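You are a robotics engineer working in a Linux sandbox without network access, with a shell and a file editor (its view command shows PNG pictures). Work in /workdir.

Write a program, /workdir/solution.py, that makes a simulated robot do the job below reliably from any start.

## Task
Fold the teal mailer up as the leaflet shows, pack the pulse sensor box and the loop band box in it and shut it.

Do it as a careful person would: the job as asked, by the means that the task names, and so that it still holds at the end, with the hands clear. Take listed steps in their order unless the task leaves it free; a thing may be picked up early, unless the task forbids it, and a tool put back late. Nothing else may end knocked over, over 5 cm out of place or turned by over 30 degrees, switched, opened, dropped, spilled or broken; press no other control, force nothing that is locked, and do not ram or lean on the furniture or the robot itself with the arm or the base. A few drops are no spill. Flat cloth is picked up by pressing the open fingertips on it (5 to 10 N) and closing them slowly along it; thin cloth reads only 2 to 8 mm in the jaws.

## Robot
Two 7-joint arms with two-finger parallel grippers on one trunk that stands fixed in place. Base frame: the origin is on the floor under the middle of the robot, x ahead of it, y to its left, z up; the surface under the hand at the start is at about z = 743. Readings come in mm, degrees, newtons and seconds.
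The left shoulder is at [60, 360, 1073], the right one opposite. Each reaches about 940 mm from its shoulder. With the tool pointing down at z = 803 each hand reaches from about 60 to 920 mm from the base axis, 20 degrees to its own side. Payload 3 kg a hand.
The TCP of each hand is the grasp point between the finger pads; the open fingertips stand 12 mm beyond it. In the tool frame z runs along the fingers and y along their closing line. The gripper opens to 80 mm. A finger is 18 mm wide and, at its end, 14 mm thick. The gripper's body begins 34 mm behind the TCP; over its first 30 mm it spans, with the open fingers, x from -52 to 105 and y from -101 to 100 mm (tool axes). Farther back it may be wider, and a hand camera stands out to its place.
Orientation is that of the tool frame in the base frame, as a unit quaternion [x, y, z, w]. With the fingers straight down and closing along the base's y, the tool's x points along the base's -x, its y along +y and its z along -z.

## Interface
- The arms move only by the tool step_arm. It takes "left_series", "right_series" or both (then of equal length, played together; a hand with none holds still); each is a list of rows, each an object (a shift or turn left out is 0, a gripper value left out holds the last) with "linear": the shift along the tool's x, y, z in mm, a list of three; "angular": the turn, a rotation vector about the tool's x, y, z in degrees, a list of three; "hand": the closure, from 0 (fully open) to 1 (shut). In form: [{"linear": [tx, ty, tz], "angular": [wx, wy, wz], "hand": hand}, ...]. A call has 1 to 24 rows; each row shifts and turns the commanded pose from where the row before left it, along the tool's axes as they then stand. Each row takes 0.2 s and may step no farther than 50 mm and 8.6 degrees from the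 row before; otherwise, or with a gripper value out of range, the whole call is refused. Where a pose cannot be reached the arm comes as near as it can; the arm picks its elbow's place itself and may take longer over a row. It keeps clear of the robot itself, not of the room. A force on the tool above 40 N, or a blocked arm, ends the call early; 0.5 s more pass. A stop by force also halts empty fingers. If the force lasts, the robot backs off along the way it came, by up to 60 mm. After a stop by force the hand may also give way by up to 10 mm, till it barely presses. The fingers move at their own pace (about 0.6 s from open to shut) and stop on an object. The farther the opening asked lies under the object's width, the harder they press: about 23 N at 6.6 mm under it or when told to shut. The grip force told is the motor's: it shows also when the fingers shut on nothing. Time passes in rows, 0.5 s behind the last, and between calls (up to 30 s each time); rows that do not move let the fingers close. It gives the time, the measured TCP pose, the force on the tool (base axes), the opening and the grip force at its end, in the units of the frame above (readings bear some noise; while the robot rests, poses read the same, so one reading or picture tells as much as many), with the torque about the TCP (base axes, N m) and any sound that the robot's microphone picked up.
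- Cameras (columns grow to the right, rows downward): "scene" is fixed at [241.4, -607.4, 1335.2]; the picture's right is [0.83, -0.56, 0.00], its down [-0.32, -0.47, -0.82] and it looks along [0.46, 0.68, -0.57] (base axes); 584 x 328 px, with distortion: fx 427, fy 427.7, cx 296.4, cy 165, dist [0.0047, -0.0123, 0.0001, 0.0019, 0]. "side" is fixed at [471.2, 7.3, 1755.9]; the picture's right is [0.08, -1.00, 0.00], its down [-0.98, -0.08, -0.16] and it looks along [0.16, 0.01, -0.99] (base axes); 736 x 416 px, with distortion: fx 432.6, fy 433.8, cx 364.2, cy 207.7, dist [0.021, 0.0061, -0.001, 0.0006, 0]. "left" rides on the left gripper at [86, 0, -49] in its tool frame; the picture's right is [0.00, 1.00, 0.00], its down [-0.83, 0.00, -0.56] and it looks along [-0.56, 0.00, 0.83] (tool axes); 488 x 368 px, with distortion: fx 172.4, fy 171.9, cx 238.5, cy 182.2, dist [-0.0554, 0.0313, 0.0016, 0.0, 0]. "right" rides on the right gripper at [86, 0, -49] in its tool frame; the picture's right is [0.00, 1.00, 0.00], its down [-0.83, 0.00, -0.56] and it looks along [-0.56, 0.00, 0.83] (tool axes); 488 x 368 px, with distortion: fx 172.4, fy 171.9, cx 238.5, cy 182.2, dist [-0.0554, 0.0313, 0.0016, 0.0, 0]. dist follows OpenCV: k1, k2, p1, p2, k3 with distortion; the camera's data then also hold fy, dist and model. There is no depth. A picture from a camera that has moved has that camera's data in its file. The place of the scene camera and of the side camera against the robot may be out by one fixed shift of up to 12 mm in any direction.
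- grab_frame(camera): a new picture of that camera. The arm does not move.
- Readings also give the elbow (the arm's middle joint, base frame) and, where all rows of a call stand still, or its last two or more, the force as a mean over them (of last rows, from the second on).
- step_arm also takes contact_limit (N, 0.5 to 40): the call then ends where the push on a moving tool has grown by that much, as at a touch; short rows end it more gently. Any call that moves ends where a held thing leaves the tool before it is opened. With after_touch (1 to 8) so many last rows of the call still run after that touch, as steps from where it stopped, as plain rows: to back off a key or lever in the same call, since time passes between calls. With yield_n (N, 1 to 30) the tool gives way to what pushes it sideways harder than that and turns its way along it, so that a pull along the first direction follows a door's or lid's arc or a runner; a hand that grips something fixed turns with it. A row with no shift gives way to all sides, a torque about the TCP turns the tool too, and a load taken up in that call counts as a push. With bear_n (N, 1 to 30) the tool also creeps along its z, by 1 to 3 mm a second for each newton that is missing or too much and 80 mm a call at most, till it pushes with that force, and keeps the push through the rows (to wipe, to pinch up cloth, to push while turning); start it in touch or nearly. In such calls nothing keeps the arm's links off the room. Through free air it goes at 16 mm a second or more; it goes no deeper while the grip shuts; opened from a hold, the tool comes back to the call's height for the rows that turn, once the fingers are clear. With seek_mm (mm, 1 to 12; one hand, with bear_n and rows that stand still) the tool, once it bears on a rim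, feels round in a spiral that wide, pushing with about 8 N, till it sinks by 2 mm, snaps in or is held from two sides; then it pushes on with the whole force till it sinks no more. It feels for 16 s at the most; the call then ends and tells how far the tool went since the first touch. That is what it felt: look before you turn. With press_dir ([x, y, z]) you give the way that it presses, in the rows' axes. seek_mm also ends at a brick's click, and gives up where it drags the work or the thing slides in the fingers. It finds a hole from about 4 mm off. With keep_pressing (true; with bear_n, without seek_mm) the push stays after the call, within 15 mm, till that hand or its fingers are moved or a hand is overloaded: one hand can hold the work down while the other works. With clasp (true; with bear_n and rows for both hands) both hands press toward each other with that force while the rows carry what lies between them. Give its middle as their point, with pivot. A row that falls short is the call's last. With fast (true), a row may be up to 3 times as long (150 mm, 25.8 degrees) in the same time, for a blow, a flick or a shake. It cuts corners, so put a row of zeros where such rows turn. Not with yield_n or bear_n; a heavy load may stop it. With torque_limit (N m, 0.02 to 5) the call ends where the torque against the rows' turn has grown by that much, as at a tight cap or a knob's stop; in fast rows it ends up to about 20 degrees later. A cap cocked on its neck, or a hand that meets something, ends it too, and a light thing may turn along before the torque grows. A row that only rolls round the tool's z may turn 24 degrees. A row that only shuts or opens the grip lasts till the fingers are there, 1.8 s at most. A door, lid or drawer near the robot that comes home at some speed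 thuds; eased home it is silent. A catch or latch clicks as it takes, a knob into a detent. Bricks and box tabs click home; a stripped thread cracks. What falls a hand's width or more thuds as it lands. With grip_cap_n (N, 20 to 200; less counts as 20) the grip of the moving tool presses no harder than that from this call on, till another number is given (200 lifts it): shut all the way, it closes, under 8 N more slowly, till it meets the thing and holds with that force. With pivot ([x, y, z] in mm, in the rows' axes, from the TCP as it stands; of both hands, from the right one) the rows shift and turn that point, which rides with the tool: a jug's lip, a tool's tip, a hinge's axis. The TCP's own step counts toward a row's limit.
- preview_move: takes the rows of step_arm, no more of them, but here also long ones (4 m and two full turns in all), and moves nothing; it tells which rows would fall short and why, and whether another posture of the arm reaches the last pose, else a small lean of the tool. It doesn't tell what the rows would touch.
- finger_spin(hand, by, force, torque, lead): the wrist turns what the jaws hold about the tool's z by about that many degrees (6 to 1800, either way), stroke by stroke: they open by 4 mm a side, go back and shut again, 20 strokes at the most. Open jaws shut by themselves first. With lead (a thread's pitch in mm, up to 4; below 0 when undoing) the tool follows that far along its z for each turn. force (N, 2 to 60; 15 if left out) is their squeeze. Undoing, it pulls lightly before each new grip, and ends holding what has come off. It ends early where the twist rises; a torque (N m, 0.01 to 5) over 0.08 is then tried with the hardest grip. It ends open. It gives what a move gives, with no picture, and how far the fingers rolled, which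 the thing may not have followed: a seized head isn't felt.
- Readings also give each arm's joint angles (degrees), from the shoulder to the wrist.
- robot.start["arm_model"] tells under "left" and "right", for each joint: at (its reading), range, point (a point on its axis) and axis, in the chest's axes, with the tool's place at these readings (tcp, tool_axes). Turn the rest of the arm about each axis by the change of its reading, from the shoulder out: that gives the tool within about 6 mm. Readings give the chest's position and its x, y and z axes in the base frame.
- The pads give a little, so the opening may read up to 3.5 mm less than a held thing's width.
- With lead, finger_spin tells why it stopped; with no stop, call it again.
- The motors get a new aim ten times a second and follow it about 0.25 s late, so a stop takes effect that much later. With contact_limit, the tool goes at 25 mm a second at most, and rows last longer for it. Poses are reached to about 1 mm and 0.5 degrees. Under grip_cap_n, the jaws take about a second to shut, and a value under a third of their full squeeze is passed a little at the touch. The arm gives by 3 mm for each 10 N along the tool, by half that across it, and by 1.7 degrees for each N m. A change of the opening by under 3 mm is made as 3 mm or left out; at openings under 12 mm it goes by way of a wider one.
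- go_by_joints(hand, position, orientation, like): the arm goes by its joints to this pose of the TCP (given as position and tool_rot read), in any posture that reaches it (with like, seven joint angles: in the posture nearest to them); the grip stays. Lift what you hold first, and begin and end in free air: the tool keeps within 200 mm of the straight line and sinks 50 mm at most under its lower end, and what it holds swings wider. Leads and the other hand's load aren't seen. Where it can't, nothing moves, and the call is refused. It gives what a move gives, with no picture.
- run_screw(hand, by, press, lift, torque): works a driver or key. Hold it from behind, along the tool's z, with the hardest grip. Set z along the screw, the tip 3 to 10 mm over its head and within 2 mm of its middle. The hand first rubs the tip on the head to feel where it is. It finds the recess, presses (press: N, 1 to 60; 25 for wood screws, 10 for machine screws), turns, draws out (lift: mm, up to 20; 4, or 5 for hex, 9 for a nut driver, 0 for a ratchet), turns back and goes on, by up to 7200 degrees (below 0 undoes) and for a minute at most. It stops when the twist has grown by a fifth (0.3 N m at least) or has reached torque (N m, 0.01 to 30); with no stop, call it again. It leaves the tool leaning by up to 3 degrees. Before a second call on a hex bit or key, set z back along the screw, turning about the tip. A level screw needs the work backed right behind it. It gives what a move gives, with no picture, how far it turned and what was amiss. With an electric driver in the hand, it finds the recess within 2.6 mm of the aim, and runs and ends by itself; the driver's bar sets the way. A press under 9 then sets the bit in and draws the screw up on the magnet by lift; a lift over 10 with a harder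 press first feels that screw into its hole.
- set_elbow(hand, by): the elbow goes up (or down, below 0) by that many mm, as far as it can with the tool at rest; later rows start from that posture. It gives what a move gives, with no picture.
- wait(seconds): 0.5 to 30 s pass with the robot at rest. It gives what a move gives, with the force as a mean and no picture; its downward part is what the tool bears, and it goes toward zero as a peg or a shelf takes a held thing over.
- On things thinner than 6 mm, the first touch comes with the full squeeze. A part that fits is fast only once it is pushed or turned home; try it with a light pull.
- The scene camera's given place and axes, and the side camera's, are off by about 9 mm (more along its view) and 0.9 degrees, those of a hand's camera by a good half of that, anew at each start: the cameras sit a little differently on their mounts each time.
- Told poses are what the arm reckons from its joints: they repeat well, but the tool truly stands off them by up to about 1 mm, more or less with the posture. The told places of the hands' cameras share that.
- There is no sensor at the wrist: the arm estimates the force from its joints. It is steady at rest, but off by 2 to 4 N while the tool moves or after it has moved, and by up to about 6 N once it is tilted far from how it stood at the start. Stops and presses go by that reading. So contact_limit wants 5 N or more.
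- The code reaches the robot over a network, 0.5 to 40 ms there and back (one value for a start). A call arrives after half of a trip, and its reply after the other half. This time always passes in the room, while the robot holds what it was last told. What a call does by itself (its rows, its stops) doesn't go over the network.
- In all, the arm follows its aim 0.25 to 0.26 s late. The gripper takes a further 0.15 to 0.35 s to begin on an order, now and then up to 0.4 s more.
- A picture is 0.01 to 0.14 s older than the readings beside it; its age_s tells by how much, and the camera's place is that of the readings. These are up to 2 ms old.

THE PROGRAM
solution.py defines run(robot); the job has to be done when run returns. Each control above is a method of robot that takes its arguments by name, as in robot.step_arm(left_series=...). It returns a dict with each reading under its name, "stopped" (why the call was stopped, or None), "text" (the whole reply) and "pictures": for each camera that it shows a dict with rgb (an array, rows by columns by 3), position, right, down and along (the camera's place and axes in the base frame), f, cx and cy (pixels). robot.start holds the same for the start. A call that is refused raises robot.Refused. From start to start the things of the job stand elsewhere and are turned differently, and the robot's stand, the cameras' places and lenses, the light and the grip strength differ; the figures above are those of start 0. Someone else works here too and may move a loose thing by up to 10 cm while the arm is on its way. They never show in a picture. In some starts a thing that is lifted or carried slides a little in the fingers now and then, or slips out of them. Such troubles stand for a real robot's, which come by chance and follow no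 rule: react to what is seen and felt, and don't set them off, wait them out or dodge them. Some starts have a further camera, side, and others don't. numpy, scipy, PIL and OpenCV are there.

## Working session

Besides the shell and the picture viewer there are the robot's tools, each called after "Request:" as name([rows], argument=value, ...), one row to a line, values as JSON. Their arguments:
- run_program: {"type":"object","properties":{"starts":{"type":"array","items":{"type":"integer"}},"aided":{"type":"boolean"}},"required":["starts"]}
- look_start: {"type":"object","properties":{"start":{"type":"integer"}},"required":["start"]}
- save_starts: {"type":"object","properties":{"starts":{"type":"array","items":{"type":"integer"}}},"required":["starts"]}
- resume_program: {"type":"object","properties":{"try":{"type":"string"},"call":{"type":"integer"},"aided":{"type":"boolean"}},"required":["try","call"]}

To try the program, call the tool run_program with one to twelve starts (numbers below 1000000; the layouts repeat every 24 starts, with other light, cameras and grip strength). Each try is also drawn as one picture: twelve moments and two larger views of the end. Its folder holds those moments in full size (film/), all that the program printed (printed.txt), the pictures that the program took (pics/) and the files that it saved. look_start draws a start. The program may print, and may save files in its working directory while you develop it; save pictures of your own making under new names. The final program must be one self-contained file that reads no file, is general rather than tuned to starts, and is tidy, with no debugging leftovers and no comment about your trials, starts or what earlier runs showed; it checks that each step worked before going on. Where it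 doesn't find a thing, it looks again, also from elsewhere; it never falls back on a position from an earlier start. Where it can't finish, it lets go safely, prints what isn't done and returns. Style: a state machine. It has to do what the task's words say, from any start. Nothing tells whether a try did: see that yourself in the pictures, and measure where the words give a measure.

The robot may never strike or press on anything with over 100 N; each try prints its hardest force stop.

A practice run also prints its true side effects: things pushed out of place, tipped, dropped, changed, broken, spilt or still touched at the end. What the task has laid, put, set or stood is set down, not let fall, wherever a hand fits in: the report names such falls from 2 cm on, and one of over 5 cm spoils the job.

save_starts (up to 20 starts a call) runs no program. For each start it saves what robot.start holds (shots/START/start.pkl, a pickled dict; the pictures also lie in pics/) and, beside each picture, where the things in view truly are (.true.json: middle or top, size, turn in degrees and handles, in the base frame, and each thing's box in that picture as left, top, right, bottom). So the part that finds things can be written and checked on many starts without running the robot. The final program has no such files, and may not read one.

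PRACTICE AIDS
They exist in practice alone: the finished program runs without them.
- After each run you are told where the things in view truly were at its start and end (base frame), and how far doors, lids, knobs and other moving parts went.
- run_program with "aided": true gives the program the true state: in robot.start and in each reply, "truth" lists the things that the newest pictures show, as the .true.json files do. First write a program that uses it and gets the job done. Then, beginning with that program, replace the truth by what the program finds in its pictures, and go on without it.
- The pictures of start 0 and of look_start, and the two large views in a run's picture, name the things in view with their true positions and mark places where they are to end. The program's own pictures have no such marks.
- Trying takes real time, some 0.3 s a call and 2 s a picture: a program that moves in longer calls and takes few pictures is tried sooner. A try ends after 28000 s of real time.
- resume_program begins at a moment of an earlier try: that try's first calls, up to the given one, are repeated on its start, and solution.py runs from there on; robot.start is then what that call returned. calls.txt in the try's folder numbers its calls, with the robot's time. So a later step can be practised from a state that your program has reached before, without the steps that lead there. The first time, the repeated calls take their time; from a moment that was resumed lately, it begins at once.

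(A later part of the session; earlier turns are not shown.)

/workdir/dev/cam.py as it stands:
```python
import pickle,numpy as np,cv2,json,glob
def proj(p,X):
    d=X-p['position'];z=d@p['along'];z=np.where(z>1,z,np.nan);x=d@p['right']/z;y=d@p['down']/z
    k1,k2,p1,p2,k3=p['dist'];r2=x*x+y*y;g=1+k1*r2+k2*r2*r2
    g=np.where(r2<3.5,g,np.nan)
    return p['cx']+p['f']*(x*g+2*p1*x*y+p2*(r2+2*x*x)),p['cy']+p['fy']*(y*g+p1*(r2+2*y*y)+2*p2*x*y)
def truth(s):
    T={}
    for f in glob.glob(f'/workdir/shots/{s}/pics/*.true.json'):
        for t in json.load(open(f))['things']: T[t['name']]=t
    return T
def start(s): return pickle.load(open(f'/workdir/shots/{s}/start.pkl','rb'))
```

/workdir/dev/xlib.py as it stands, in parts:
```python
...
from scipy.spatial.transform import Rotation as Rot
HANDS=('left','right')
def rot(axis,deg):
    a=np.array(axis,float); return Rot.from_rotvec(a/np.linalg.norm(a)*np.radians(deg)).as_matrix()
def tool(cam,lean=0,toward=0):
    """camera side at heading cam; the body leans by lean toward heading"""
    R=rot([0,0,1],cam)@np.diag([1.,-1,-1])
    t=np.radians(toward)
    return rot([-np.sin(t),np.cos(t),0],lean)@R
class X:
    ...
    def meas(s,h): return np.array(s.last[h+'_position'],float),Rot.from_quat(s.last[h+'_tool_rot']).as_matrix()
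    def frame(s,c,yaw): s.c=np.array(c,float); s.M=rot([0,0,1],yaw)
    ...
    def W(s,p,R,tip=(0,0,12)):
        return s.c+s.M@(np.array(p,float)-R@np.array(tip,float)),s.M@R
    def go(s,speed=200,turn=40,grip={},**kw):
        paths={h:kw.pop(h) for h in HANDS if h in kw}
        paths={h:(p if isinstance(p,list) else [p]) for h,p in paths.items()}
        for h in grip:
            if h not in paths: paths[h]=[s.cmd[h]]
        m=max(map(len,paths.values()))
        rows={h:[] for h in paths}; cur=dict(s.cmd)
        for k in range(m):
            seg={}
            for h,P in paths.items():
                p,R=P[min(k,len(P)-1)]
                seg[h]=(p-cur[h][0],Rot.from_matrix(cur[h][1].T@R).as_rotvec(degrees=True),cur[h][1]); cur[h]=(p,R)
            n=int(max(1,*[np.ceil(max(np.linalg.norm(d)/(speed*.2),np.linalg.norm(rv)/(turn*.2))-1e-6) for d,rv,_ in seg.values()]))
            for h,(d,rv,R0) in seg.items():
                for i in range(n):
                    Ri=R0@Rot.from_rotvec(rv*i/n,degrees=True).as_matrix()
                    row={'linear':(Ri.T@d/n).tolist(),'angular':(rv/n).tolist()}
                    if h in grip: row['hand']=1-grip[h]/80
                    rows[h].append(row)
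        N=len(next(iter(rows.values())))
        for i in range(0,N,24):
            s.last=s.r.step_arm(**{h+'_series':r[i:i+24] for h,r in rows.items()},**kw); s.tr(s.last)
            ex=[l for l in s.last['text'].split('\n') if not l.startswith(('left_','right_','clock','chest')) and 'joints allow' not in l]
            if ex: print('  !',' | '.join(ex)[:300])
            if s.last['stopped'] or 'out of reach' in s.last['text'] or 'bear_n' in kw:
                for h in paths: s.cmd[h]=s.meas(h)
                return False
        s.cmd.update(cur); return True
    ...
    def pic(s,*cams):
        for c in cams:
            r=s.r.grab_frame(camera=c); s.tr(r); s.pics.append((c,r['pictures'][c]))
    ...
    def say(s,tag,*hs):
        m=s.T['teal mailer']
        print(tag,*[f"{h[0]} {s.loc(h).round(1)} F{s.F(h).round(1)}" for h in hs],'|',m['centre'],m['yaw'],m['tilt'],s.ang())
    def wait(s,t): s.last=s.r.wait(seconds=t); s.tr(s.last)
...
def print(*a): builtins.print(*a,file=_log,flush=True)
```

```bash
cd /workdir; dev/log
```

```text
/workdir/runs/009_start11
pushed l [-190.2   -8.1   13. ] F[ 1.   1.5 -0.2] r [190.5  -8.5  12.3] F[ 1.6  1.5 -1.8] | [514.0, 39.0, 733.0] -91.0 0 
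  ! right hand out of reach, approached as far as the arm can: row 8 (row 8: the arm would meet the robot's body; short by 5.0 mm and 2.0 degrees)
pre r [  34.8 -147.2   20.9] F[ 0.6  3.7 -2.1] | [513.0, 39.0, 733.0] -91.0 0 
[67.1, 42.2, 4.7, 134.2, -108.0, 81.9, 85.6]
  ! right hand out of reach, approached as far as the arm can: row 1 (row 1: the arm would meet the robot's body; short by 8.0 mm and 2.0 degrees)
in r [  35.7 -146.8   19.6] F[ 2.1  5.  -0.9] | [513.0, 39.0, 733.0] -91.0 0 
0.0 20.1
  ! right hand out of reach, approached as far as the arm can: row 1 (row 1: the arm would meet the robot's body; short by 11.0 mm and 3.0 degrees)
to 30 r [  35.7 -146.8   19.5] F[ 2.1  5.  -0.9] | [513.0, 39.0, 733.0] -91.0 0 
[0.05, 0.41, -0.26]
free | [513.0, 39.0, 733.0] -91.0 0 
5s | [513.0, 39.0, 733.0] -91.0 0 
  ! right hand out of reach, approached as far as the arm can: row 2 (row 2: the arm would meet the robot's body; short by 4.0 mm and 4.0 degrees)
3.0 25.2
  ! right hand out of reach, approached as far as the arm can: row 1 (row 1: the arm would meet the robot's body; short by 5.0 mm and 5.0 degrees)
to 60 r [  34.9 -104.4   10.7] F[ 3.3  4.4 -2. ] | [515.0, 39.0, 734.0] -91.0 1 front wall=8
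[0.17, -0.01, -0.03]
free | [519.0, 39.0, 733.0] -91.0 0 
5s | [519.0, 39.0, 733.0] -91.0 0 
  ! right hand out of reach, approached as far as the arm can: row 5 (row 5: the arm would meet the robot's body; short by 6.0 mm and 7.0 degrees)
2.8 25.0
  ! right hand out of reach, approached as far as the arm can: row 1 (row 1: the arm would meet the robot's body; short by 4.0 mm and 5.0 degrees)
to 90 r [  34.8 -105.3    9.4] F[ 2.   3.8 -0.9] | [530.0, 39.0, 733.0] -90.0 0 front wall=7
[0.21, 0.13, -0.12]
free | [532.0, 39.0, 733.0] -90.0 0 front wall=1
5s | [532.0, 39.0, 733.0] -90.0 0 front wall=1
  ! right hand out of reach, approached as far as the arm can: row 7 (row 7: the arm would meet the robot's body; short by 6.0 mm and 8.0 degrees)
0.0 19.7
  ! right hand out of reach, approached as far as the arm can: row 1 (row 1: the arm would meet the robot's body; short by 8.0 mm and 4.0 degrees)
to 110 r [  31.9 -114.9    5.7] F[ -0.2 -12.6  -6.5] | [548.0, 40.0, 733.0] -90.0 0 
[0.24, 0.42, 0.07]
free | [550.0, 40.0, 733.0] -90.0 0 
5s | [550.0, 40.0, 733.0] -90.0 0 
  ! the left forearm leant on something, up to 17 N | stops so far: 1, the hardest at 59 N | stopped in row 8 (right hand): the force on the tool passed its limit at 59 N (the readings are from after the stop); the commanded pose is now the measured one
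  ! stops so far: 1, the hardest at 59 N
0.0 19.5
  ! right hand out of reach, approached as far as the arm can: row 3 (row 3: the arm would meet the robot's body; short by 10.0 mm and 5.0 degrees) | stops so far: 2, the hardest at 59 N | stopped in row 3 (right hand): the force on the tool passed its limit at 42 N (the readings are from after the stop
to 125 r [ 35.7 -99.5  18.5] F[2.5 4.8 1.8] | [555.0, 44.0, 733.0] -90.0 0 
[0.17, 0.51, -0.22]
  ! stops so far: 3, the hardest at 59 N | stopped in row 1 (right hand): the force on the tool passed its limit at 49 N (the readings are from after the stop); the commanded pose is now the measured one
  ! stops so far: 3, the hardest at 59 N
free | [556.0, 45.0, 733.0] -90.0 0 
5s | [556.0, 45.0, 733.0] -90.0 0 
  ! the left forearm leant on something, up to 28 N | stops so far: 4, the hardest at 59 N | stopped in row 7 (right hand): the force on the tool passed its limit at 55 N (the readings are from after the stop); the commanded pose is now the measured one
30s | [557.0, 50.0, 733.0] -90.0 0 
```

```bash
cd /workdir; python3 - <<'E'
s=open('dev/xlib.py').read()
s=s.replace("""                for h in paths: s.cmd[h]=s.meas(h)
                return False""","""                for h in HANDS: s.cmd[h]=s.meas(h)
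                if 'out of reach' in s.last['text'] or 'passed its limit' in s.last['text']:
                    s.say('ABORT',*HANDS); print(s.last['left_joint angles'],s.last['right_joint angles']); s.pic('scene','side','left','right'); raise SystemExit
                return False""")
s=s.replace("HANDS=('left','right')","HANDS=('left','right')\nnp.set_printoptions(suppress=True,linewidth=200)")
open('dev/xlib.py','w').write(s)
E
cat > dev/e1.py <<'E'
def run(robot):
    x=X(robot); Z=732
    def fr():
        m=x.T['teal mailer']; x.frame([*m['centre'][:2],Z],m['yaw'])
    fr()
    RL=RR=tool(-90)
    x.go(left=x.W([-190,70,30],RL),right=x.W([190,70,30],RR),grip={'left':0,'right':0})
    x.go(left=x.W([-190,70,0.8],RL),right=x.W([190,70,0.8],RR),speed=40)
    x.go(left=x.W([-190,-8,0.8],RL),right=x.W([190,-8,0.8],RR),speed=40); x.say('pushed','left','right')
    x.go(left=x.W([-190,-5,60],RL),right=x.W([190,-5,60],RR))
    fr()
    def at(a,r=50,lean=None):
        return x.W([35,-56.4-r*np.cos(np.radians(a)),1.5+r*np.sin(np.radians(a))],tool(0,min(60,90-a),-90),(0,0,0))
    x.go(left=x.W([-280,-40,160],tool(180,20,180)),right=x.W([35,-150,120],tool(0,20,-90)),grip={'left':80,'right':30})
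    x.go(right=at(0,90)); x.say('pre','right'); print(x.last['right_joint angles'])
    x.go(right=at(0),speed=50); x.say('in','right')
    x.pic('scene','left','right')
    for a,g in((5,20),(10,15),(16,12),(24,0)):
        x.go(right=at(a),grip={'right':g},speed=10); x.say(f'up {a}','right')
    a0=24
    for a in (30,45,60,90,110,125):
        x.go(grip={'right':0}); print(x.last['right_gripper_width'],x.last['right_grip_force'])
        x.go(right=[at(b) for b in np.linspace(a0,a,10)],speed=60); x.say(f'to {a}','right'); print(x.last['right_wrist_torque'])
        x.go(grip={'right':80}); 
        x.go(right=[at(b) for b in np.linspace(a,a*.6,5)],speed=60)
        x.say('free'); x.wait(5); x.say('5s')
        a0=x.T['front wall']['now']; fr()
        x.go(right=at(a0),grip={'right':30}); x.go(grip={'right':16})
        a0=max(a0,24)
        x.go(right=at(a0),speed=10)
    x.go(grip={'right':80}); 
    x.wait(30); x.say('30s')
    x.pic('scene','left','right')
E
cat dev/xlib.py dev/e1.py > solution.py
```

```text
(no output)
```

Request:
run_program(starts=[11], aided=true)

```text
start 11: the program ran to its end; ended at 65 s after 41 calls; force stops 1, the hardest at 46 N; side effects: none; picture: runs/010_start11/film.png
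truly, at the start (base frame, mm): teal mailer middle [584.0, 38.0, 733.0], turned -91.0 degrees; pulse sensor box middle [731.0, 289.0, 741.0], turned -118.0 degrees; teal mailer inside top [588.0, 38.0, 735.0], turned -91.0 degrees; loop band box middle [602.0, -280.0, 740.0], turned 21.0 degrees; teal mailer left inner wall middle [586.0, 234.0, 733.0], turned to 0.0 degrees (shut 90.0, open 0.0); teal mailer right inner wall middle [581.0, -158.0, 733.0], turned to 0.0 degrees (shut 90.0, open 0.0); teal mailer left front ear middle [500.0, 159.0, 733.0], turned to -0.0 degrees (shut 90.0, open 0.0); teal mailer left wall top middle [586.0, 201.0, 733.0], turned to 0.0 degrees (shut 90.0, open 0.0); teal mailer left outer wall middle [585.0, 167.0, 733.0], turned to -0.0 degrees (shut 90.0, open 0.0); teal mailer right wall top middle [582.0, -125.0, 733.0], turned to 0.0 degrees (shut 90.0, open 0.0); teal mailer right outer wall middle [582.0, -91.0, 733.0], turned to -0.0 degrees (shut 90.0, open 0.0); teal mailer right back ear middle [668.0, -83.0, 733.0], turned to 0.0 degrees (shut 90.0, open 0.0); teal mailer left back ear middle [671.0, 157.0, 733.0], turned to 0.0 degrees (shut 90.0, open 0.0); teal mailer right lid wing middle [756.0, -74.0, 733.0], turned to 0.0 degrees (shut 90.0, open 0.0); teal mailer right front ear middle [497.0, -81.0, 733.0], turned to -0.0 degrees (shut 90.0, open 0.0); teal mailer front wall middle [497.0, 39.0, 733.0], turned to 0.0 degrees (shut 90.0, open 0.0)
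truly, at the end (base frame, mm): teal mailer middle [540.0, 41.0, 733.0], turned -91.0 degrees; pulse sensor box middle [731.0, 289.0, 741.0], turned -118.0 degrees; teal mailer inside top [544.0, 41.0, 735.0], turned -91.0 degrees; loop band box middle [602.0, -280.0, 740.0], turned 21.0 degrees; teal mailer front wall middle [455.0, 41.0, 743.0], turned to 18.2 degrees (shut 90.0, open 0.0); teal mailer right front ear middle [455.0, -79.0, 742.0], turned to 0.0 degrees (shut 90.0, open 0.0); teal mailer right outer wall middle [539.0, -88.0, 733.0], turned to 0.0 degrees (shut 90.0, open 0.0); teal mailer left front ear middle [457.0, 161.0, 742.0], turned to -0.0 degrees (shut 90.0, open 0.0); teal mailer right wall top middle [539.0, -122.0, 733.0], turned to -0.1 degrees (shut 90.0, open 0.0); teal mailer right inner wall middle [538.0, -156.0, 733.0], turned to -0.0 degrees (shut 90.0, open 0.0); teal mailer left outer wall middle [541.0, 170.0, 733.0], turned to 0.0 degrees (shut 90.0, open 0.0); teal mailer left inner wall middle [542.0, 237.0, 733.0], turned to -0.0 degrees (shut 90.0, open 0.0); teal mailer back wall middle [627.0, 40.0, 733.0], turned to -0.2 degrees (shut 90.0, open 0.0); teal mailer left wall top middle [542.0, 203.0, 733.0], turned to -0.1 degrees (shut 90.0, open 0.0); teal mailer right back ear middle [625.0, -80.0, 733.0], turned to 0.1 degrees (shut 90.0, open 0.0); teal mailer left back ear middle [627.0, 160.0, 733.0], turned to 0.0 degrees (shut 90.0, open 0.0)
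truly, parts that move: teal mailer left inner wall turns from 90 (shut) to 0 (open) degrees: 0 at the start, 0 to 0 on the way, -0 at the end; teal mailer right inner wall turns from 90 (shut) to 0 (open) degrees: 0 at the start, 0 to 0 on the way, -0 at the end; teal mailer left front ear turns from 90 (shut) to 0 (open) degrees: -0 at the start, -0 to -0 on the way, -0 at the end; teal mailer left wall top turns from 90 (shut) to 0 (open) degrees: 0 at the start, -0.1 to 0 on the way, -0.1 at the end; teal mailer left outer wall turns from 90 (shut) to 0 (open) degrees: -0 at the start, -0 to 0.2 on the way, 0 at the end; teal mailer right wall top turns from 90 (shut) to 0 (open) degrees: 0 at the start, -0.1 to 0 on the way, -0.1 at the end; teal mailer right outer wall turns from 90 (shut) to 0 (open) degrees: -0 at the start, -0 to 0.2 on the way, 0 at the end; teal mailer right back ear turns from 90 (shut) to 0 (open) degrees: 0 at the start, 0 to 0.1 on the way, 0.1 at the end
```

```bash
cd /workdir; dev/log
```

```text
/workdir/runs/010_start11
pushed l [-190.2   -8.1   13. ] F[ 1.   1.5 -0.2] r [190.5  -8.5  12.3] F[ 1.6  1.5 -1.8] | [514.0, 39.0, 733.0] -91.0 0 
pre r [  35.3 -147.     1.5] F[ 0.4  4.5 -3.4] | [513.0, 39.0, 733.0] -91.0 0 
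[62.2, 36.2, 2.0, 135.4, -110.7, 57.8, 80.8]
in r [  35.8 -106.4    1.5] F[ 2.7  3.7 -2.3] | [513.0, 39.0, 733.0] -91.0 0 
up 5 r [  35.6 -106.5    5.2] F[ 2.2  1.4 -4.1] | [513.0, 39.0, 733.0] -91.0 0 
up 10 r [  35.6 -106.5   10.2] F[ 1.2  1.7 -2. ] | [514.0, 39.0, 737.0] -91.0 1 
up 16 r [  35.5 -104.7   15.2] F[ 2.2  3.7 -5.1] | [517.0, 39.0, 740.0] -91.0 3 back wall=1
up 24 r [  35.2 -102.2   22.3] F[ 3.6  3.9 -2.3] | [517.0, 40.0, 737.0] -91.0 4 front wall=11 back wall=3
7.2 12.2
to 30 r [  35.5 -100.4   26.6] F[ 1.   0.7 -1.9] | [518.0, 39.0, 739.0] -91.0 5 front wall=11 back wall=4
[0.17, -0.16, -0.39]
free | [516.0, 40.0, 733.0] -91.0 0 
5s | [516.0, 40.0, 733.0] -91.0 0 
4.0 24.8
to 45 r [ 35.2 -92.6  37.8] F[ 1.8  1.7 -2. ] | [516.0, 40.0, 735.0] -91.0 2 front wall=41 back wall=2
[0.23, -0.12, -0.43]
free | [524.0, 41.0, 733.0] -91.0 0 front wall=17
5s | [524.0, 41.0, 733.0] -91.0 0 front wall=17
3.2 25.3
to 60 r [ 35.6 -82.2  45.3] F[3.4 1.6 0.4] | [526.0, 40.0, 734.0] -91.0 1 front wall=57
[0.25, -0.23, -0.12]
free | [547.0, 42.0, 733.0] -90.0 0 front wall=26
5s | [547.0, 42.0, 733.0] -90.0 0 front wall=26
  ! stops so far: 1, the hardest at 46 N | stopped in row 1 (right hand): the force on the tool passed its limit at 46 N (the readings are from after the stop); the commanded pose is now the measured one
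ABORT l [-281.4  -69.1  171.6] F[ 1.4  0.4 -0.4] r [  35.2 -123.9   10.3] F[ 2.4  3.6 -3.7] | [540.0, 41.0, 735.0] -91.0 1 front wall=13
[-35.8, -3.7, 36.8, 150.5, 37.7, 38.4, -121.1] [57.8, 35.6, -2.3, 131.4, -117.1, 49.2, 75.3]
```

```bash
cd /workdir; cat > dev/e1.py <<'E'
def run(robot):
    x=X(robot); Z=732
    def fr():
        m=x.T['teal mailer']; x.frame([*m['centre'][:2],Z],m['yaw'])
    fr()
    RL=RR=tool(-90)
    x.go(left=x.W([-190,70,30],RL),right=x.W([190,70,30],RR),grip={'left':0,'right':0})
    x.go(left=x.W([-190,70,0.8],RL),right=x.W([190,70,0.8],RR),speed=40)
    x.go(left=x.W([-190,-8,0.8],RL),right=x.W([190,-8,0.8],RR),speed=40); x.say('pushed','left','right')
    x.go(left=x.W([-190,-5,60],RL),right=x.W([190,-5,60],RR))
    fr()
    def at(a,r=50,lean=None):
        return x.W([35,-56.4-r*np.cos(np.radians(a)),1.5+r*np.sin(np.radians(a))],tool(0,min(60,90-a),-90),(0,0,0))
    x.go(left=x.W([-280,-40,160],tool(180,20,180)),right=x.W([35,-150,120],tool(0,20,-90)),grip={'left':80,'right':30})
    x.go(right=at(0,90)); x.say('pre','right'); print(x.last['right_joint angles'])
    x.go(right=at(0),speed=50); x.say('in','right')
    for a,g in((10,20),(24,12)):
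        x.go(right=at(a),grip={'right':g},speed=20); x.say(f'up {a}','right')
    a0=24
    for a in (90,110,125,125):
        x.go(grip={'right':0});x.wait(1); print(x.last['right_gripper_width'],x.last['right_grip_force'])
        x.go(right=[at(b) for b in np.linspace(a0,a,10)],speed=60); x.say(f'to {a}','right'); print(x.last['right_wrist_torque'])
        if a==125 and a1==125: x.wait(30)
        a1=a
        x.go(right=[at(b) for b in np.linspace(a,a*.7,5)],speed=60);x.say('eased','right')
        x.go(grip={'right':20}); x.say('20')
        x.go(grip={'right':50}); x.say('50')
        x.go(grip={'right':80}); 
        x.say('free'); x.wait(5); x.say('5s')
        a0=x.T['front wall']['now']; fr()
        if a0<48: 
            p,R=at(a0); x.go(right=(p,at(55)[1])); a0=55
            x.go(grip={'right':16})
        x.go(right=at(a0),speed=20)
    x.wait(30); x.say('30s')
    x.wait(30); x.say('60s')
    x.pic('scene','left','right')
E
cat dev/xlib.py dev/e1.py > solution.py
```

```text
(no output)
```

Request:
run_program(starts=[11], aided=true)

```text
start 11: the program ran to its end; ended at 181 s after 53 calls; force stops 0; side effects: none; picture: runs/011_start11/film.png
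truly, at the start (base frame, mm): teal mailer middle [584.0, 38.0, 733.0], turned -91.0 degrees; pulse sensor box middle [731.0, 289.0, 741.0], turned -118.0 degrees; teal mailer inside top [588.0, 38.0, 735.0], turned -91.0 degrees; loop band box middle [602.0, -280.0, 740.0], turned 21.0 degrees; teal mailer left inner wall middle [586.0, 234.0, 733.0], turned to 0.0 degrees (shut 90.0, open 0.0); teal mailer right inner wall middle [581.0, -158.0, 733.0], turned to 0.0 degrees (shut 90.0, open 0.0); teal mailer left front ear middle [500.0, 159.0, 733.0], turned to -0.0 degrees (shut 90.0, open 0.0); teal mailer left wall top middle [586.0, 201.0, 733.0], turned to 0.0 degrees (shut 90.0, open 0.0); teal mailer left outer wall middle [585.0, 167.0, 733.0], turned to -0.0 degrees (shut 90.0, open 0.0); teal mailer right wall top middle [582.0, -125.0, 733.0], turned to 0.0 degrees (shut 90.0, open 0.0); teal mailer right outer wall middle [582.0, -91.0, 733.0], turned to -0.0 degrees (shut 90.0, open 0.0); teal mailer right back ear middle [668.0, -83.0, 733.0], turned to 0.0 degrees (shut 90.0, open 0.0); teal mailer left back ear middle [671.0, 157.0, 733.0], turned to 0.0 degrees (shut 90.0, open 0.0); teal mailer right lid wing middle [756.0, -74.0, 733.0], turned to 0.0 degrees (shut 90.0, open 0.0); teal mailer right front ear middle [497.0, -81.0, 733.0], turned to -0.0 degrees (shut 90.0, open 0.0); teal mailer front wall middle [497.0, 39.0, 733.0], turned to 0.0 degrees (shut 90.0, open 0.0)
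truly, at the end (base frame, mm): teal mailer middle [571.0, 39.0, 733.0], turned -90.0 degrees; pulse sensor box middle [731.0, 289.0, 741.0], turned -118.0 degrees; teal mailer inside top [575.0, 39.0, 735.0], turned -90.0 degrees; loop band box middle [602.0, -280.0, 740.0], turned 21.0 degrees; teal mailer front wall middle [505.0, 39.0, 762.0], turned to 73.3 degrees (shut 90.0, open 0.0); teal mailer right front ear middle [506.0, -81.0, 761.0], turned to 0.0 degrees (shut 90.0, open 0.0); teal mailer right outer wall middle [571.0, -90.0, 733.0], turned to 0.3 degrees (shut 90.0, open 0.0); teal mailer right wall top middle [572.0, -124.0, 734.0], turned to -0.0 degrees (shut 90.0, open 0.0); teal mailer left front ear middle [505.0, 159.0, 761.0], turned to -0.0 degrees (shut 90.0, open 0.0); teal mailer back wall middle [658.0, 40.0, 733.0], turned to 0.0 degrees (shut 90.0, open 0.0); teal mailer right inner wall middle [572.0, -157.0, 734.0], turned to 0.0 degrees (shut 90.0, open 0.0); teal mailer right back ear middle [657.0, -80.0, 733.0], turned to 0.4 degrees (shut 90.0, open 0.0); teal mailer left outer wall middle [570.0, 168.0, 733.0], turned to 0.1 degrees (shut 90.0, open 0.0); teal mailer left inner wall middle [570.0, 235.0, 733.0], turned to -0.0 degrees (shut 90.0, open 0.0); teal mailer left wall top middle [570.0, 202.0, 733.0], turned to -0.1 degrees (shut 90.0, open 0.0); teal mailer left back ear middle [656.0, 159.0, 733.0], turned to 0.1 degrees (shut 90.0, open 0.0)
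truly, parts that move: teal mailer left inner wall turns from 90 (shut) to 0 (open) degrees: 0 at the start, 0 to 0 on the way, -0 at the end; teal mailer right inner wall turns from 90 (shut) to 0 (open) degrees: 0 at the start, 0 to 0 on the way, 0 at the end; teal mailer left front ear turns from 90 (shut) to 0 (open) degrees: -0 at the start, -0 to -0 on the way, -0 at the end; teal mailer left wall top turns from 90 (shut) to 0 (open) degrees: 0 at the start, -0.1 to 0 on the way, -0.1 at the end; teal mailer left outer wall turns from 90 (shut) to 0 (open) degrees: -0 at the start, -0 to 0.3 on the way, 0.1 at the end; teal mailer right wall top turns from 90 (shut) to 0 (open) degrees: 0 at the start, 0 to 0 on the way, -0 at the end; teal mailer right outer wall turns from 90 (shut) to 0 (open) degrees: -0 at the start, -0 to 0.4 on the way, 0.3 at the end; teal mailer right back ear turns from 90 (shut) to 0 (open) degrees: 0 at the start, 0 to 0.4 on the way, 0.4 at the end
```

```bash
cd /workdir; dev/log
```

```text
/workdir/runs/011_start11
pushed l [-190.2   -8.1   13. ] F[ 1.   1.5 -0.2] r [190.5  -8.5  12.3] F[ 1.6  1.5 -1.8] | [514.0, 39.0, 733.0] -91.0 0 
pre r [  35.3 -147.     1.5] F[ 0.4  4.5 -3.4] | [513.0, 39.0, 733.0] -91.0 0 
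[62.2, 36.2, 2.0, 135.4, -110.7, 57.8, 80.8]
in r [  35.8 -106.4    1.5] F[ 2.7  3.7 -2.3] | [513.0, 39.0, 733.0] -91.0 0 
up 10 r [  35.9 -105.7    9.8] F[ 2.8  1.6 -3.5] | [514.0, 39.0, 736.0] -91.0 1 
up 24 r [  35.6 -101.4   21.7] F[ 0.8  2.7 -2.1] | [520.0, 39.0, 745.0] -91.0 4 
4.0 25.2
to 90 r [ 35.2 -56.4  52.4] F[0.7 0.7 3.7] | [515.0, 39.0, 733.0] -91.0 0 front wall=88
[-0.01, -0.09, -0.3]
eased r [ 35.8 -79.   46.8] F[ 1.3  0.6 -1.9] | [514.0, 39.0, 733.0] -91.0 0 front wall=62
20 | [522.0, 39.0, 734.0] -90.0 0 front wall=46
50 | [522.0, 39.0, 733.0] -90.0 0 front wall=43
free | [522.0, 39.0, 733.0] -90.0 0 front wall=43
5s | [522.0, 39.0, 733.0] -90.0 0 front wall=43
3.0 24.9
to 110 r [ 35.2 -39.4  50.5] F[-0.6 -1.6  5.8] | [522.0, 40.0, 733.0] -90.0 0 front wall=110
[-0.33, -0.38, -0.17]
eased r [ 35.4 -68.3  52.4] F[1.7 2.8 4.1] | [523.0, 39.0, 733.0] -90.0 0 front wall=77
20 | [532.0, 39.0, 733.0] -89.0 0 front wall=59
50 | [532.0, 39.0, 733.0] -89.0 0 front wall=55
free | [532.0, 39.0, 733.0] -89.0 0 front wall=55
5s | [532.0, 39.0, 733.0] -89.0 0 front wall=55
2.5 25.3
to 125 r [ 35.  -27.9  42.5] F[-0.4 -2.7  0.8] | [532.0, 39.0, 733.0] -89.0 0 front wall=125
[-0.33, -0.42, -0.06]
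eased r [ 35.6 -58.7  51.8] F[-0.1  0.6  0.1] | [532.0, 39.0, 734.0] -89.0 0 front wall=87
20 | [540.0, 39.0, 734.0] -90.0 0 front wall=88
50 | [555.0, 39.0, 734.0] -90.0 1 front wall=87
free | [570.0, 39.0, 735.0] -90.0 1 front wall=87
5s | [570.0, 39.0, 735.0] -90.0 1 front wall=87
3.0 24.8
to 125 r [ 35.2 -27.9  43. ] F[ 0.9 -3.1  3.3] | [570.0, 39.0, 733.0] -90.0 0 front wall=124
[-0.09, -0.46, -0.34]
eased r [ 35.8 -59.2  51.8] F[-0.4  0.  -0.5] | [570.0, 39.0, 733.0] -90.0 0 front wall=87
20 | [571.0, 39.0, 733.0] -90.0 0 front wall=78
50 | [571.0, 39.0, 733.0] -90.0 0 front wall=73
free | [571.0, 39.0, 733.0] -90.0 0 front wall=73
5s | [571.0, 39.0, 733.0] -90.0 0 front wall=73
30s | [571.0, 39.0, 733.0] -90.0 0 front wall=73
60s | [571.0, 39.0, 733.0] -90.0 0 front wall=73
```

```bash
cd /workdir; python3 - <<'E'
s=open('dev/e1.py').read()
i=s.index("    a0=24\n")
s=s[:i]+'''    a0=24
    for a,t,n in ((125,0,1),(125,0,1),(125,0,5),(125,30,1),(125,120,1),(125,300,1)):
        x.go(grip={'right':4});x.wait(1); print(x.last['right_gripper_width'],x.last['right_grip_force'])
        for k in range(n):
            t0=x.last['clock']
            x.go(right=[at(b) for b in np.linspace(a0,a,int((a-a0)/7.5)+2)[1:]],speed=100); x.say(f'to {a} {t} {n}','right')
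            for j in range(t//30): x.wait(30)
            a0=80
            x.go(right=[at(b) for b in np.linspace(a,a0,7)[1:]],speed=100); print(x.last['clock']-t0,time.time())
        x.go(grip={'right':20}); x.say('20')
        x.go(grip={'right':50}); x.say('50')
        a0=x.T['front wall']['now']; fr()
        x.go(right=at(a0),speed=20)
    x.wait(30); x.say('30s')
    x.wait(30); x.say('60s')
'''
open('dev/e1.py','w').write(s)
E
cat dev/xlib.py dev/e1.py > solution.py
```

```text
(no output)
```

Request:
run_program(starts=[11], aided=true)

```text
start 11: the program ran to its end; ended at 613 s after 76 calls; force stops 0; side effects: none; picture: runs/012_start11/film.png
truly, at the start (base frame, mm): teal mailer middle [584.0, 38.0, 733.0], turned -91.0 degrees; pulse sensor box middle [731.0, 289.0, 741.0], turned -118.0 degrees; teal mailer inside top [588.0, 38.0, 735.0], turned -91.0 degrees; loop band box middle [602.0, -280.0, 740.0], turned 21.0 degrees; teal mailer left inner wall middle [586.0, 234.0, 733.0], turned to 0.0 degrees (shut 90.0, open 0.0); teal mailer right inner wall middle [581.0, -158.0, 733.0], turned to 0.0 degrees (shut 90.0, open 0.0); teal mailer left front ear middle [500.0, 159.0, 733.0], turned to -0.0 degrees (shut 90.0, open 0.0); teal mailer left wall top middle [586.0, 201.0, 733.0], turned to 0.0 degrees (shut 90.0, open 0.0); teal mailer left outer wall middle [585.0, 167.0, 733.0], turned to -0.0 degrees (shut 90.0, open 0.0); teal mailer right wall top middle [582.0, -125.0, 733.0], turned to 0.0 degrees (shut 90.0, open 0.0); teal mailer right outer wall middle [582.0, -91.0, 733.0], turned to -0.0 degrees (shut 90.0, open 0.0); teal mailer right back ear middle [668.0, -83.0, 733.0], turned to 0.0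 degrees (shut 90.0, open 0.0); teal mailer left back ear middle [671.0, 157.0, 733.0], turned to 0.0 degrees (shut 90.0, open 0.0); teal mailer right lid wing middle [756.0, -74.0, 733.0], turned to 0.0 degrees (shut 90.0, open 0.0); teal mailer right front ear middle [497.0, -81.0, 733.0], turned to -0.0 degrees (shut 90.0, open 0.0); teal mailer front wall middle [497.0, 39.0, 733.0], turned to 0.0 degrees (shut 90.0, open 0.0)
truly, at the end (base frame, mm): teal mailer middle [541.0, 32.0, 733.0], turned -91.0 degrees; pulse sensor box middle [731.0, 289.0, 741.0], turned -118.0 degrees; teal mailer inside top [545.0, 32.0, 735.0], turned -91.0 degrees; loop band box middle [602.0, -280.0, 740.0], turned 21.0 degrees; teal mailer front wall middle [474.0, 33.0, 762.0], turned to 68.7 degrees (shut 90.0, open 0.0); teal mailer right front ear middle [473.0, -87.0, 761.0], turned to 0.0 degrees (shut 90.0, open 0.0); teal mailer right outer wall middle [540.0, -97.0, 733.0], turned to 0.0 degrees (shut 90.0, open 0.0); teal mailer right wall top middle [539.0, -131.0, 733.0], turned to -0.0 degrees (shut 90.0, open 0.0); teal mailer left front ear middle [476.0, 153.0, 761.0], turned to 0.0 degrees (shut 90.0, open 0.0); teal mailer back wall middle [629.0, 31.0, 733.0], turned to 0.1 degrees (shut 90.0, open 0.0); teal mailer right inner wall middle [539.0, -164.0, 733.0], turned to 0.0 degrees (shut 90.0, open 0.0); teal mailer left outer wall middle [543.0, 161.0, 733.0], turned to 0.0 degrees (shut 90.0, open 0.0); teal mailer right back ear middle [625.0, -89.0, 733.0], turned to 0.0 degrees (shut 90.0, open 0.0); teal mailer left inner wall middle [544.0, 228.0, 733.0], turned to 0.0 degrees (shut 90.0, open 0.0); teal mailer left wall top middle [544.0, 195.0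, 733.0], turned to -0.0 degrees (shut 90.0, open 0.0); teal mailer left back ear middle [629.0, 150.0, 733.0], turned to 0.1 degrees (shut 90.0, open 0.0)
truly, parts that move: teal mailer left inner wall turns from 90 (shut) to 0 (open) degrees: 0 at the start, 0 to 0 on the way, 0 at the end; teal mailer right inner wall turns from 90 (shut) to 0 (open) degrees: 0 at the start, 0 to 0 on the way, 0 at the end; teal mailer left front ear turns from 90 (shut) to 0 (open) degrees: -0 at the start, -0 to -0 on the way, 0 at the end; teal mailer left wall top turns from 90 (shut) to 0 (open) degrees: 0 at the start, 0 to 0 on the way, -0 at the end; teal mailer left outer wall turns from 90 (shut) to 0 (open) degrees: -0 at the start, -0 to 0.1 on the way, 0 at the end; teal mailer right wall top turns from 90 (shut) to 0 (open) degrees: 0 at the start, 0 to 0 on the way, -0 at the end; teal mailer right outer wall turns from 90 (shut) to 0 (open) degrees: -0 at the start, -0 to 0.1 on the way, 0 at the end; teal mailer right back ear turns from 90 (shut) to 0 (open) degrees: 0 at the start, 0 to 0 on the way, 0 at the end
```

```bash
cd /workdir; dev/log | tail -n +8
```

```text
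6.8 17.2
to 125 0 1 r [ 34.6 -26.2  46.3] F[ 0.8 -2.4  7. ] | [525.0, 40.0, 733.0] -91.0 0 front wall=112
5.0 1799014062.6680129
20 | [525.0, 38.0, 735.0] -91.0 1 front wall=60 back wall=1
50 | [525.0, 38.0, 733.0] -91.0 0 front wall=55
4.8 0.1
to 125 0 1 r [ 35.7 -26.1  45.3] F[-1.  -4.1  5.5] | [534.0, 38.0, 733.0] -91.0 0 front wall=114
4.399999999999999 1799014077.31639
20 | [533.0, 37.0, 735.0] -91.0 1 front wall=63
50 | [533.0, 37.0, 733.0] -91.0 0 front wall=58
3.2 0.0
to 125 0 5 r [ 35.4 -25.5  45.5] F[-0.4 -1.8  6.4] | [542.0, 36.0, 733.0] -91.0 0 front wall=116
  ! stopped in row 6 (right hand): the held thing left the tool; the commanded pose is now the measured one
4.199999999999996 1799014089.3969362
to 125 0 5 r [ 35.4 -27.3  44.6] F[-1.  -3.4  5. ] | [541.0, 36.0, 733.0] -91.0 0 front wall=116
  ! stopped in row 6 (right hand): the held thing left the tool; the commanded pose is now the measured one
3.8999999999999986 1799014094.6327162
to 125 0 5 r [ 35.2 -27.7  44.1] F[-0.3 -3.   6.9] | [541.0, 36.0, 733.0] -91.0 0 front wall=116
  ! stopped in row 6 (right hand): the held thing left the tool; the commanded pose is now the measured one
3.700000000000003 1799014099.420716
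to 125 0 5 r [ 35.5 -26.8  43.8] F[ 1.2 -3.   7. ] | [541.0, 35.0, 733.0] -91.0 0 front wall=116
  ! stopped in row 6 (right hand): the held thing left the tool; the commanded pose is now the measured one
3.799999999999997 1799014104.2751286
to 125 0 5 r [ 34.7 -27.7  44. ] F[ 1.4 -2.5  4.6] | [541.0, 35.0, 733.0] -91.0 0 front wall=116
  ! stopped in row 6 (right hand): the held thing left the tool; the commanded pose is now the measured one
3.8000000000000043 1799014109.5255969
20 | [536.0, 35.0, 733.0] -91.0 0 front wall=69
50 | [536.0, 35.0, 733.0] -91.0 0 front wall=65
3.5 0.1
to 125 30 1 r [ 35.7 -27.4  45.3] F[ 0.  -1.2  5.6] | [543.0, 35.0, 733.0] -91.0 0 front wall=116
  ! stopped in row 6 (right hand): the held thing left the tool; the commanded pose is now the measured one
34.7 1799014162.3042223
20 | [538.0, 35.0, 733.0] -91.0 0 front wall=69
50 | [538.0, 35.0, 733.0] -91.0 0 front wall=68
4.2 0.1
to 125 120 1 r [ 35.2 -27.   45.9] F[ 0.2 -1.6  6.6] | [546.0, 34.0, 733.0] -91.0 0 front wall=115
  ! stopped in row 6 (right hand): the held thing left the tool; the commanded pose is now the measured one
126.30000000000001 1799014318.1863756
20 | [539.0, 34.0, 733.0] -91.0 0 front wall=71
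50 | [539.0, 34.0, 733.0] -91.0 0 front wall=68
3.5 0.1
to 125 300 1 r [ 34.8 -27.3  45.2] F[ 1.  -3.4  4.6] | [546.0, 33.0, 733.0] -91.0 0 front wall=117
  ! stopped in row 6 (right hand): the held thing left the tool; the commanded pose is now the measured one
308.90000000000003 1799014719.3784244
20 | [541.0, 32.0, 733.0] -91.0 0 front wall=69
50 | [541.0, 32.0, 733.0] -91.0 0 front wall=69
30s | [541.0, 32.0, 733.0] -91.0 0 front wall=69
60s | [541.0, 32.0, 733.0] -91.0 0 front wall=69
```

```bash
cd /workdir
cat > dev/e1.py <<'E'
def run(robot):
    x=X(robot); x.frame([0,0,0],0)
    cam=robot.start['pictures']['scene']
    P=np.array([520,-330,1130.])
    x.go(left=(np.array([450,350,1050.]),tool(180)))
    out=[]
    for yaw,g in ((225,80),(135,80),(45,80),(45,0),(135,0),(225,0),(315,0)):
        x.go(right=(P,tool(yaw,15,45)),grip={'right':g}); x.wait(1)
        x.pic('scene'); out.append((x.meas('right'),g,x.pics[-1][1]))
    x.go(right=(P,tool(225)))
    P=np.array([560,-60,1000.])
    x.go(left=(np.array([560,120,1130.]),tool(90,55,90)))
    for yaw,g in ((180,0),(180,80),(90,80),(90,0),(180,0),(270,0),(270,80)):
        x.go(right=(P-[0,40,0],tool(yaw)),grip={'right':g}); x.wait(1)
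        x.pic('left'); out.append((x.meas('right'),g,x.pics[-1][1]))
        pickle.dump(out,open('hand.pkl','wb'))
E
cat dev/xlib.py dev/e1.py > solution.py
```

```text
(no output)
```

Request:
run_program(starts=[0], aided=true)

```text
start 0: the program ran to its end; ended at 64 s after 45 calls; force stops 0; side effects: none; picture: runs/013_start0/film.png
truly, at the start (base frame, mm): teal mailer middle [568.0, 10.0, 745.0], turned -70.0 degrees; pulse sensor box middle [747.0, 370.0, 752.0], turned -172.0 degrees; teal mailer inside top [572.0, 12.0, 746.0], turned -70.0 degrees; loop band box middle [621.0, -292.0, 752.0], turned -76.0 degrees; teal mailer right front ear middle [527.0, -131.0, 745.0], turned to -0.0 degrees (shut 90.0, open 0.0); teal mailer right outer wall middle [611.0, -111.0, 745.0], turned to -0.0 degrees (shut 90.0, open 0.0); teal mailer right wall top middle [622.0, -143.0, 745.0], turned to 0.0 degrees (shut 90.0, open 0.0); teal mailer left inner wall middle [502.0, 195.0, 745.0], turned to 0.0 degrees (shut 90.0, open 0.0); teal mailer right inner wall middle [633.0, -174.0, 745.0], turned to 0.0 degrees (shut 90.0, open 0.0); teal mailer front wall middle [486.0, -18.0, 745.0], turned to 0.0 degrees (shut 90.0, open 0.0); teal mailer left wall top middle [514.0, 164.0, 745.0], turned to 0.0 degrees (shut 90.0, open 0.0); teal mailer left outer wall middle [525.0, 132.0, 745.0], turned to -0.0 degrees (shut 90.0, open 0.0); teal mailer left front ear middle [447.0, 95.0, 745.0], turned to -0.0 degrees (shut 90.0, open 0.0); teal mailer right back ear middle [689.0, -74.0, 745.0], turned to 0.0 degrees (shut 90.0, open 0.0); teal mailer left back ear middle [609.0, 152.0, 745.0], turned to 0.0 degrees (shut 90.0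, open 0.0); teal mailer back wall middle [650.0, 40.0, 745.0], turned to -0.0 degrees (shut 90.0, open 0.0)
truly, at the end (base frame, mm): teal mailer middle [568.0, 10.0, 745.0], turned -70.0 degrees; pulse sensor box middle [747.0, 370.0, 752.0], turned -172.0 degrees; teal mailer inside top [572.0, 12.0, 746.0], turned -70.0 degrees; loop band box middle [621.0, -292.0, 752.0], turned -76.0 degrees; teal mailer right front ear middle [527.0, -131.0, 745.0], turned to -0.0 degrees (shut 90.0, open 0.0); teal mailer right outer wall middle [611.0, -111.0, 745.0], turned to -0.0 degrees (shut 90.0, open 0.0); teal mailer right wall top middle [622.0, -143.0, 745.0], turned to 0.0 degrees (shut 90.0, open 0.0); teal mailer right inner wall middle [633.0, -174.0, 745.0], turned to 0.0 degrees (shut 90.0, open 0.0); teal mailer front wall middle [486.0, -18.0, 745.0], turned to 0.0 degrees (shut 90.0, open 0.0); teal mailer right back ear middle [689.0, -74.0, 745.0], turned to 0.0 degrees (shut 90.0, open 0.0); teal mailer back wall middle [650.0, 40.0, 745.0], turned to -0.0 degrees (shut 90.0, open 0.0); teal mailer right lid wing middle [768.0, -35.0, 745.0], turned to 0.0 degrees (shut 90.0, open 0.0); teal mailer left front ear middle [447.0, 95.0, 745.0], turned to -0.0 degrees (shut 90.0, open 0.0); teal mailer left outer wall middle [525.0, 132.0, 745.0], turned to -0.0 degrees (shut 90.0, open 0.0); teal mailer lid middle [731.0, 68.0, 745.0], turned to -0.0 degrees (shut 90.0, open 0.0); teal mailer left back ear middle [609.0, 152.0, 745.0], turned to 0.0 degrees (shut 90.0, open 0.0)
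truly, parts that move: teal mailer right front ear turns from 90 (shut) to 0 (open) degrees: -0 at the start, -0 to -0 on the way, -0 at the end; teal mailer right outer wall turns from 90 (shut) to 0 (open) degrees: -0 at the start, -0 to -0 on the way, -0 at the end; teal mailer right wall top turns from 90 (shut) to 0 (open) degrees: 0 at the start, 0 to 0 on the way, 0 at the end; teal mailer left inner wall turns from 90 (shut) to 0 (open) degrees: 0 at the start, 0 to 0 on the way, 0 at the end; teal mailer right inner wall turns from 90 (shut) to 0 (open) degrees: 0 at the start, 0 to 0 on the way, 0 at the end; teal mailer front wall turns from 90 (shut) to 0 (open) degrees: 0 at the start, 0 to 0 on the way, 0 at the end; teal mailer left wall top turns from 90 (shut) to 0 (open) degrees: 0 at the start, 0 to 0 on the way, 0 at the end; teal mailer left outer wall turns from 90 (shut) to 0 (open) degrees: -0 at the start, -0 to -0 on the way, -0 at the end
```

```bash
cd /workdir; dev/log; ls $(ls -dt runs/* | head -1)/pics/*.png
```

```text
/workdir/runs/013_start0
runs/013_start0/pics/000_left.png
runs/013_start0/pics/000_right.png
runs/013_start0/pics/000_scene.png
runs/013_start0/pics/000_side.png
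runs/013_start0/pics/004_scene.png
runs/013_start0/pics/007_scene.png
runs/013_start0/pics/010_scene.png
runs/013_start0/pics/013_scene.png
runs/013_start0/pics/016_scene.png
runs/013_start0/pics/019_scene.png
runs/013_start0/pics/022_scene.png
runs/013_start0/pics/028_left.png
runs/013_start0/pics/032_left.png
runs/013_start0/pics/036_left.png
runs/013_start0/pics/039_left.png
runs/013_start0/pics/043_left.png
runs/013_start0/pics/047_left.png
runs/013_start0/pics/050_left.png
```

```bash
cd /workdir; cat > dev/handv.py <<'E'
from cam import *
D=pickle.load(open('../runs/013_start0/hand.pkl','rb'))
ims=[]
for (p,R),g,pic in D[:7]:
    im=pic['rgb'][...,::-1].copy()
    x,y=proj(pic,p);print(x,y)
    ims.append(cv2.resize(im[:200,150:450],None,fx=1.5,fy=1.5,interpolation=cv2.INTER_CUBIC))
for (p,R),g,pic in D[7:]:
    im=pic['rgb'][::-1,::-1,::-1].copy()
    ims.append(cv2.resize(im[30:330,20:470],(450,300)))
ims+= [ims[0]*0]*2
cv2.imwrite('../view/a.png',np.vstack([np.hstack(ims[i*4:i*4+4]) for i in range(4)]))
E
cd dev; python3 handv.py
```

```text
368.8734121169529 114.36418160923505
368.7643732085105 114.06647509281774
368.59505962919866 114.31722284163497
368.59505962919866 114.31722284163497
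368.9634232281113 114.18532168688044
368.7479729183607 114.21907961678559
368.5610442070583 113.97371220992912
```

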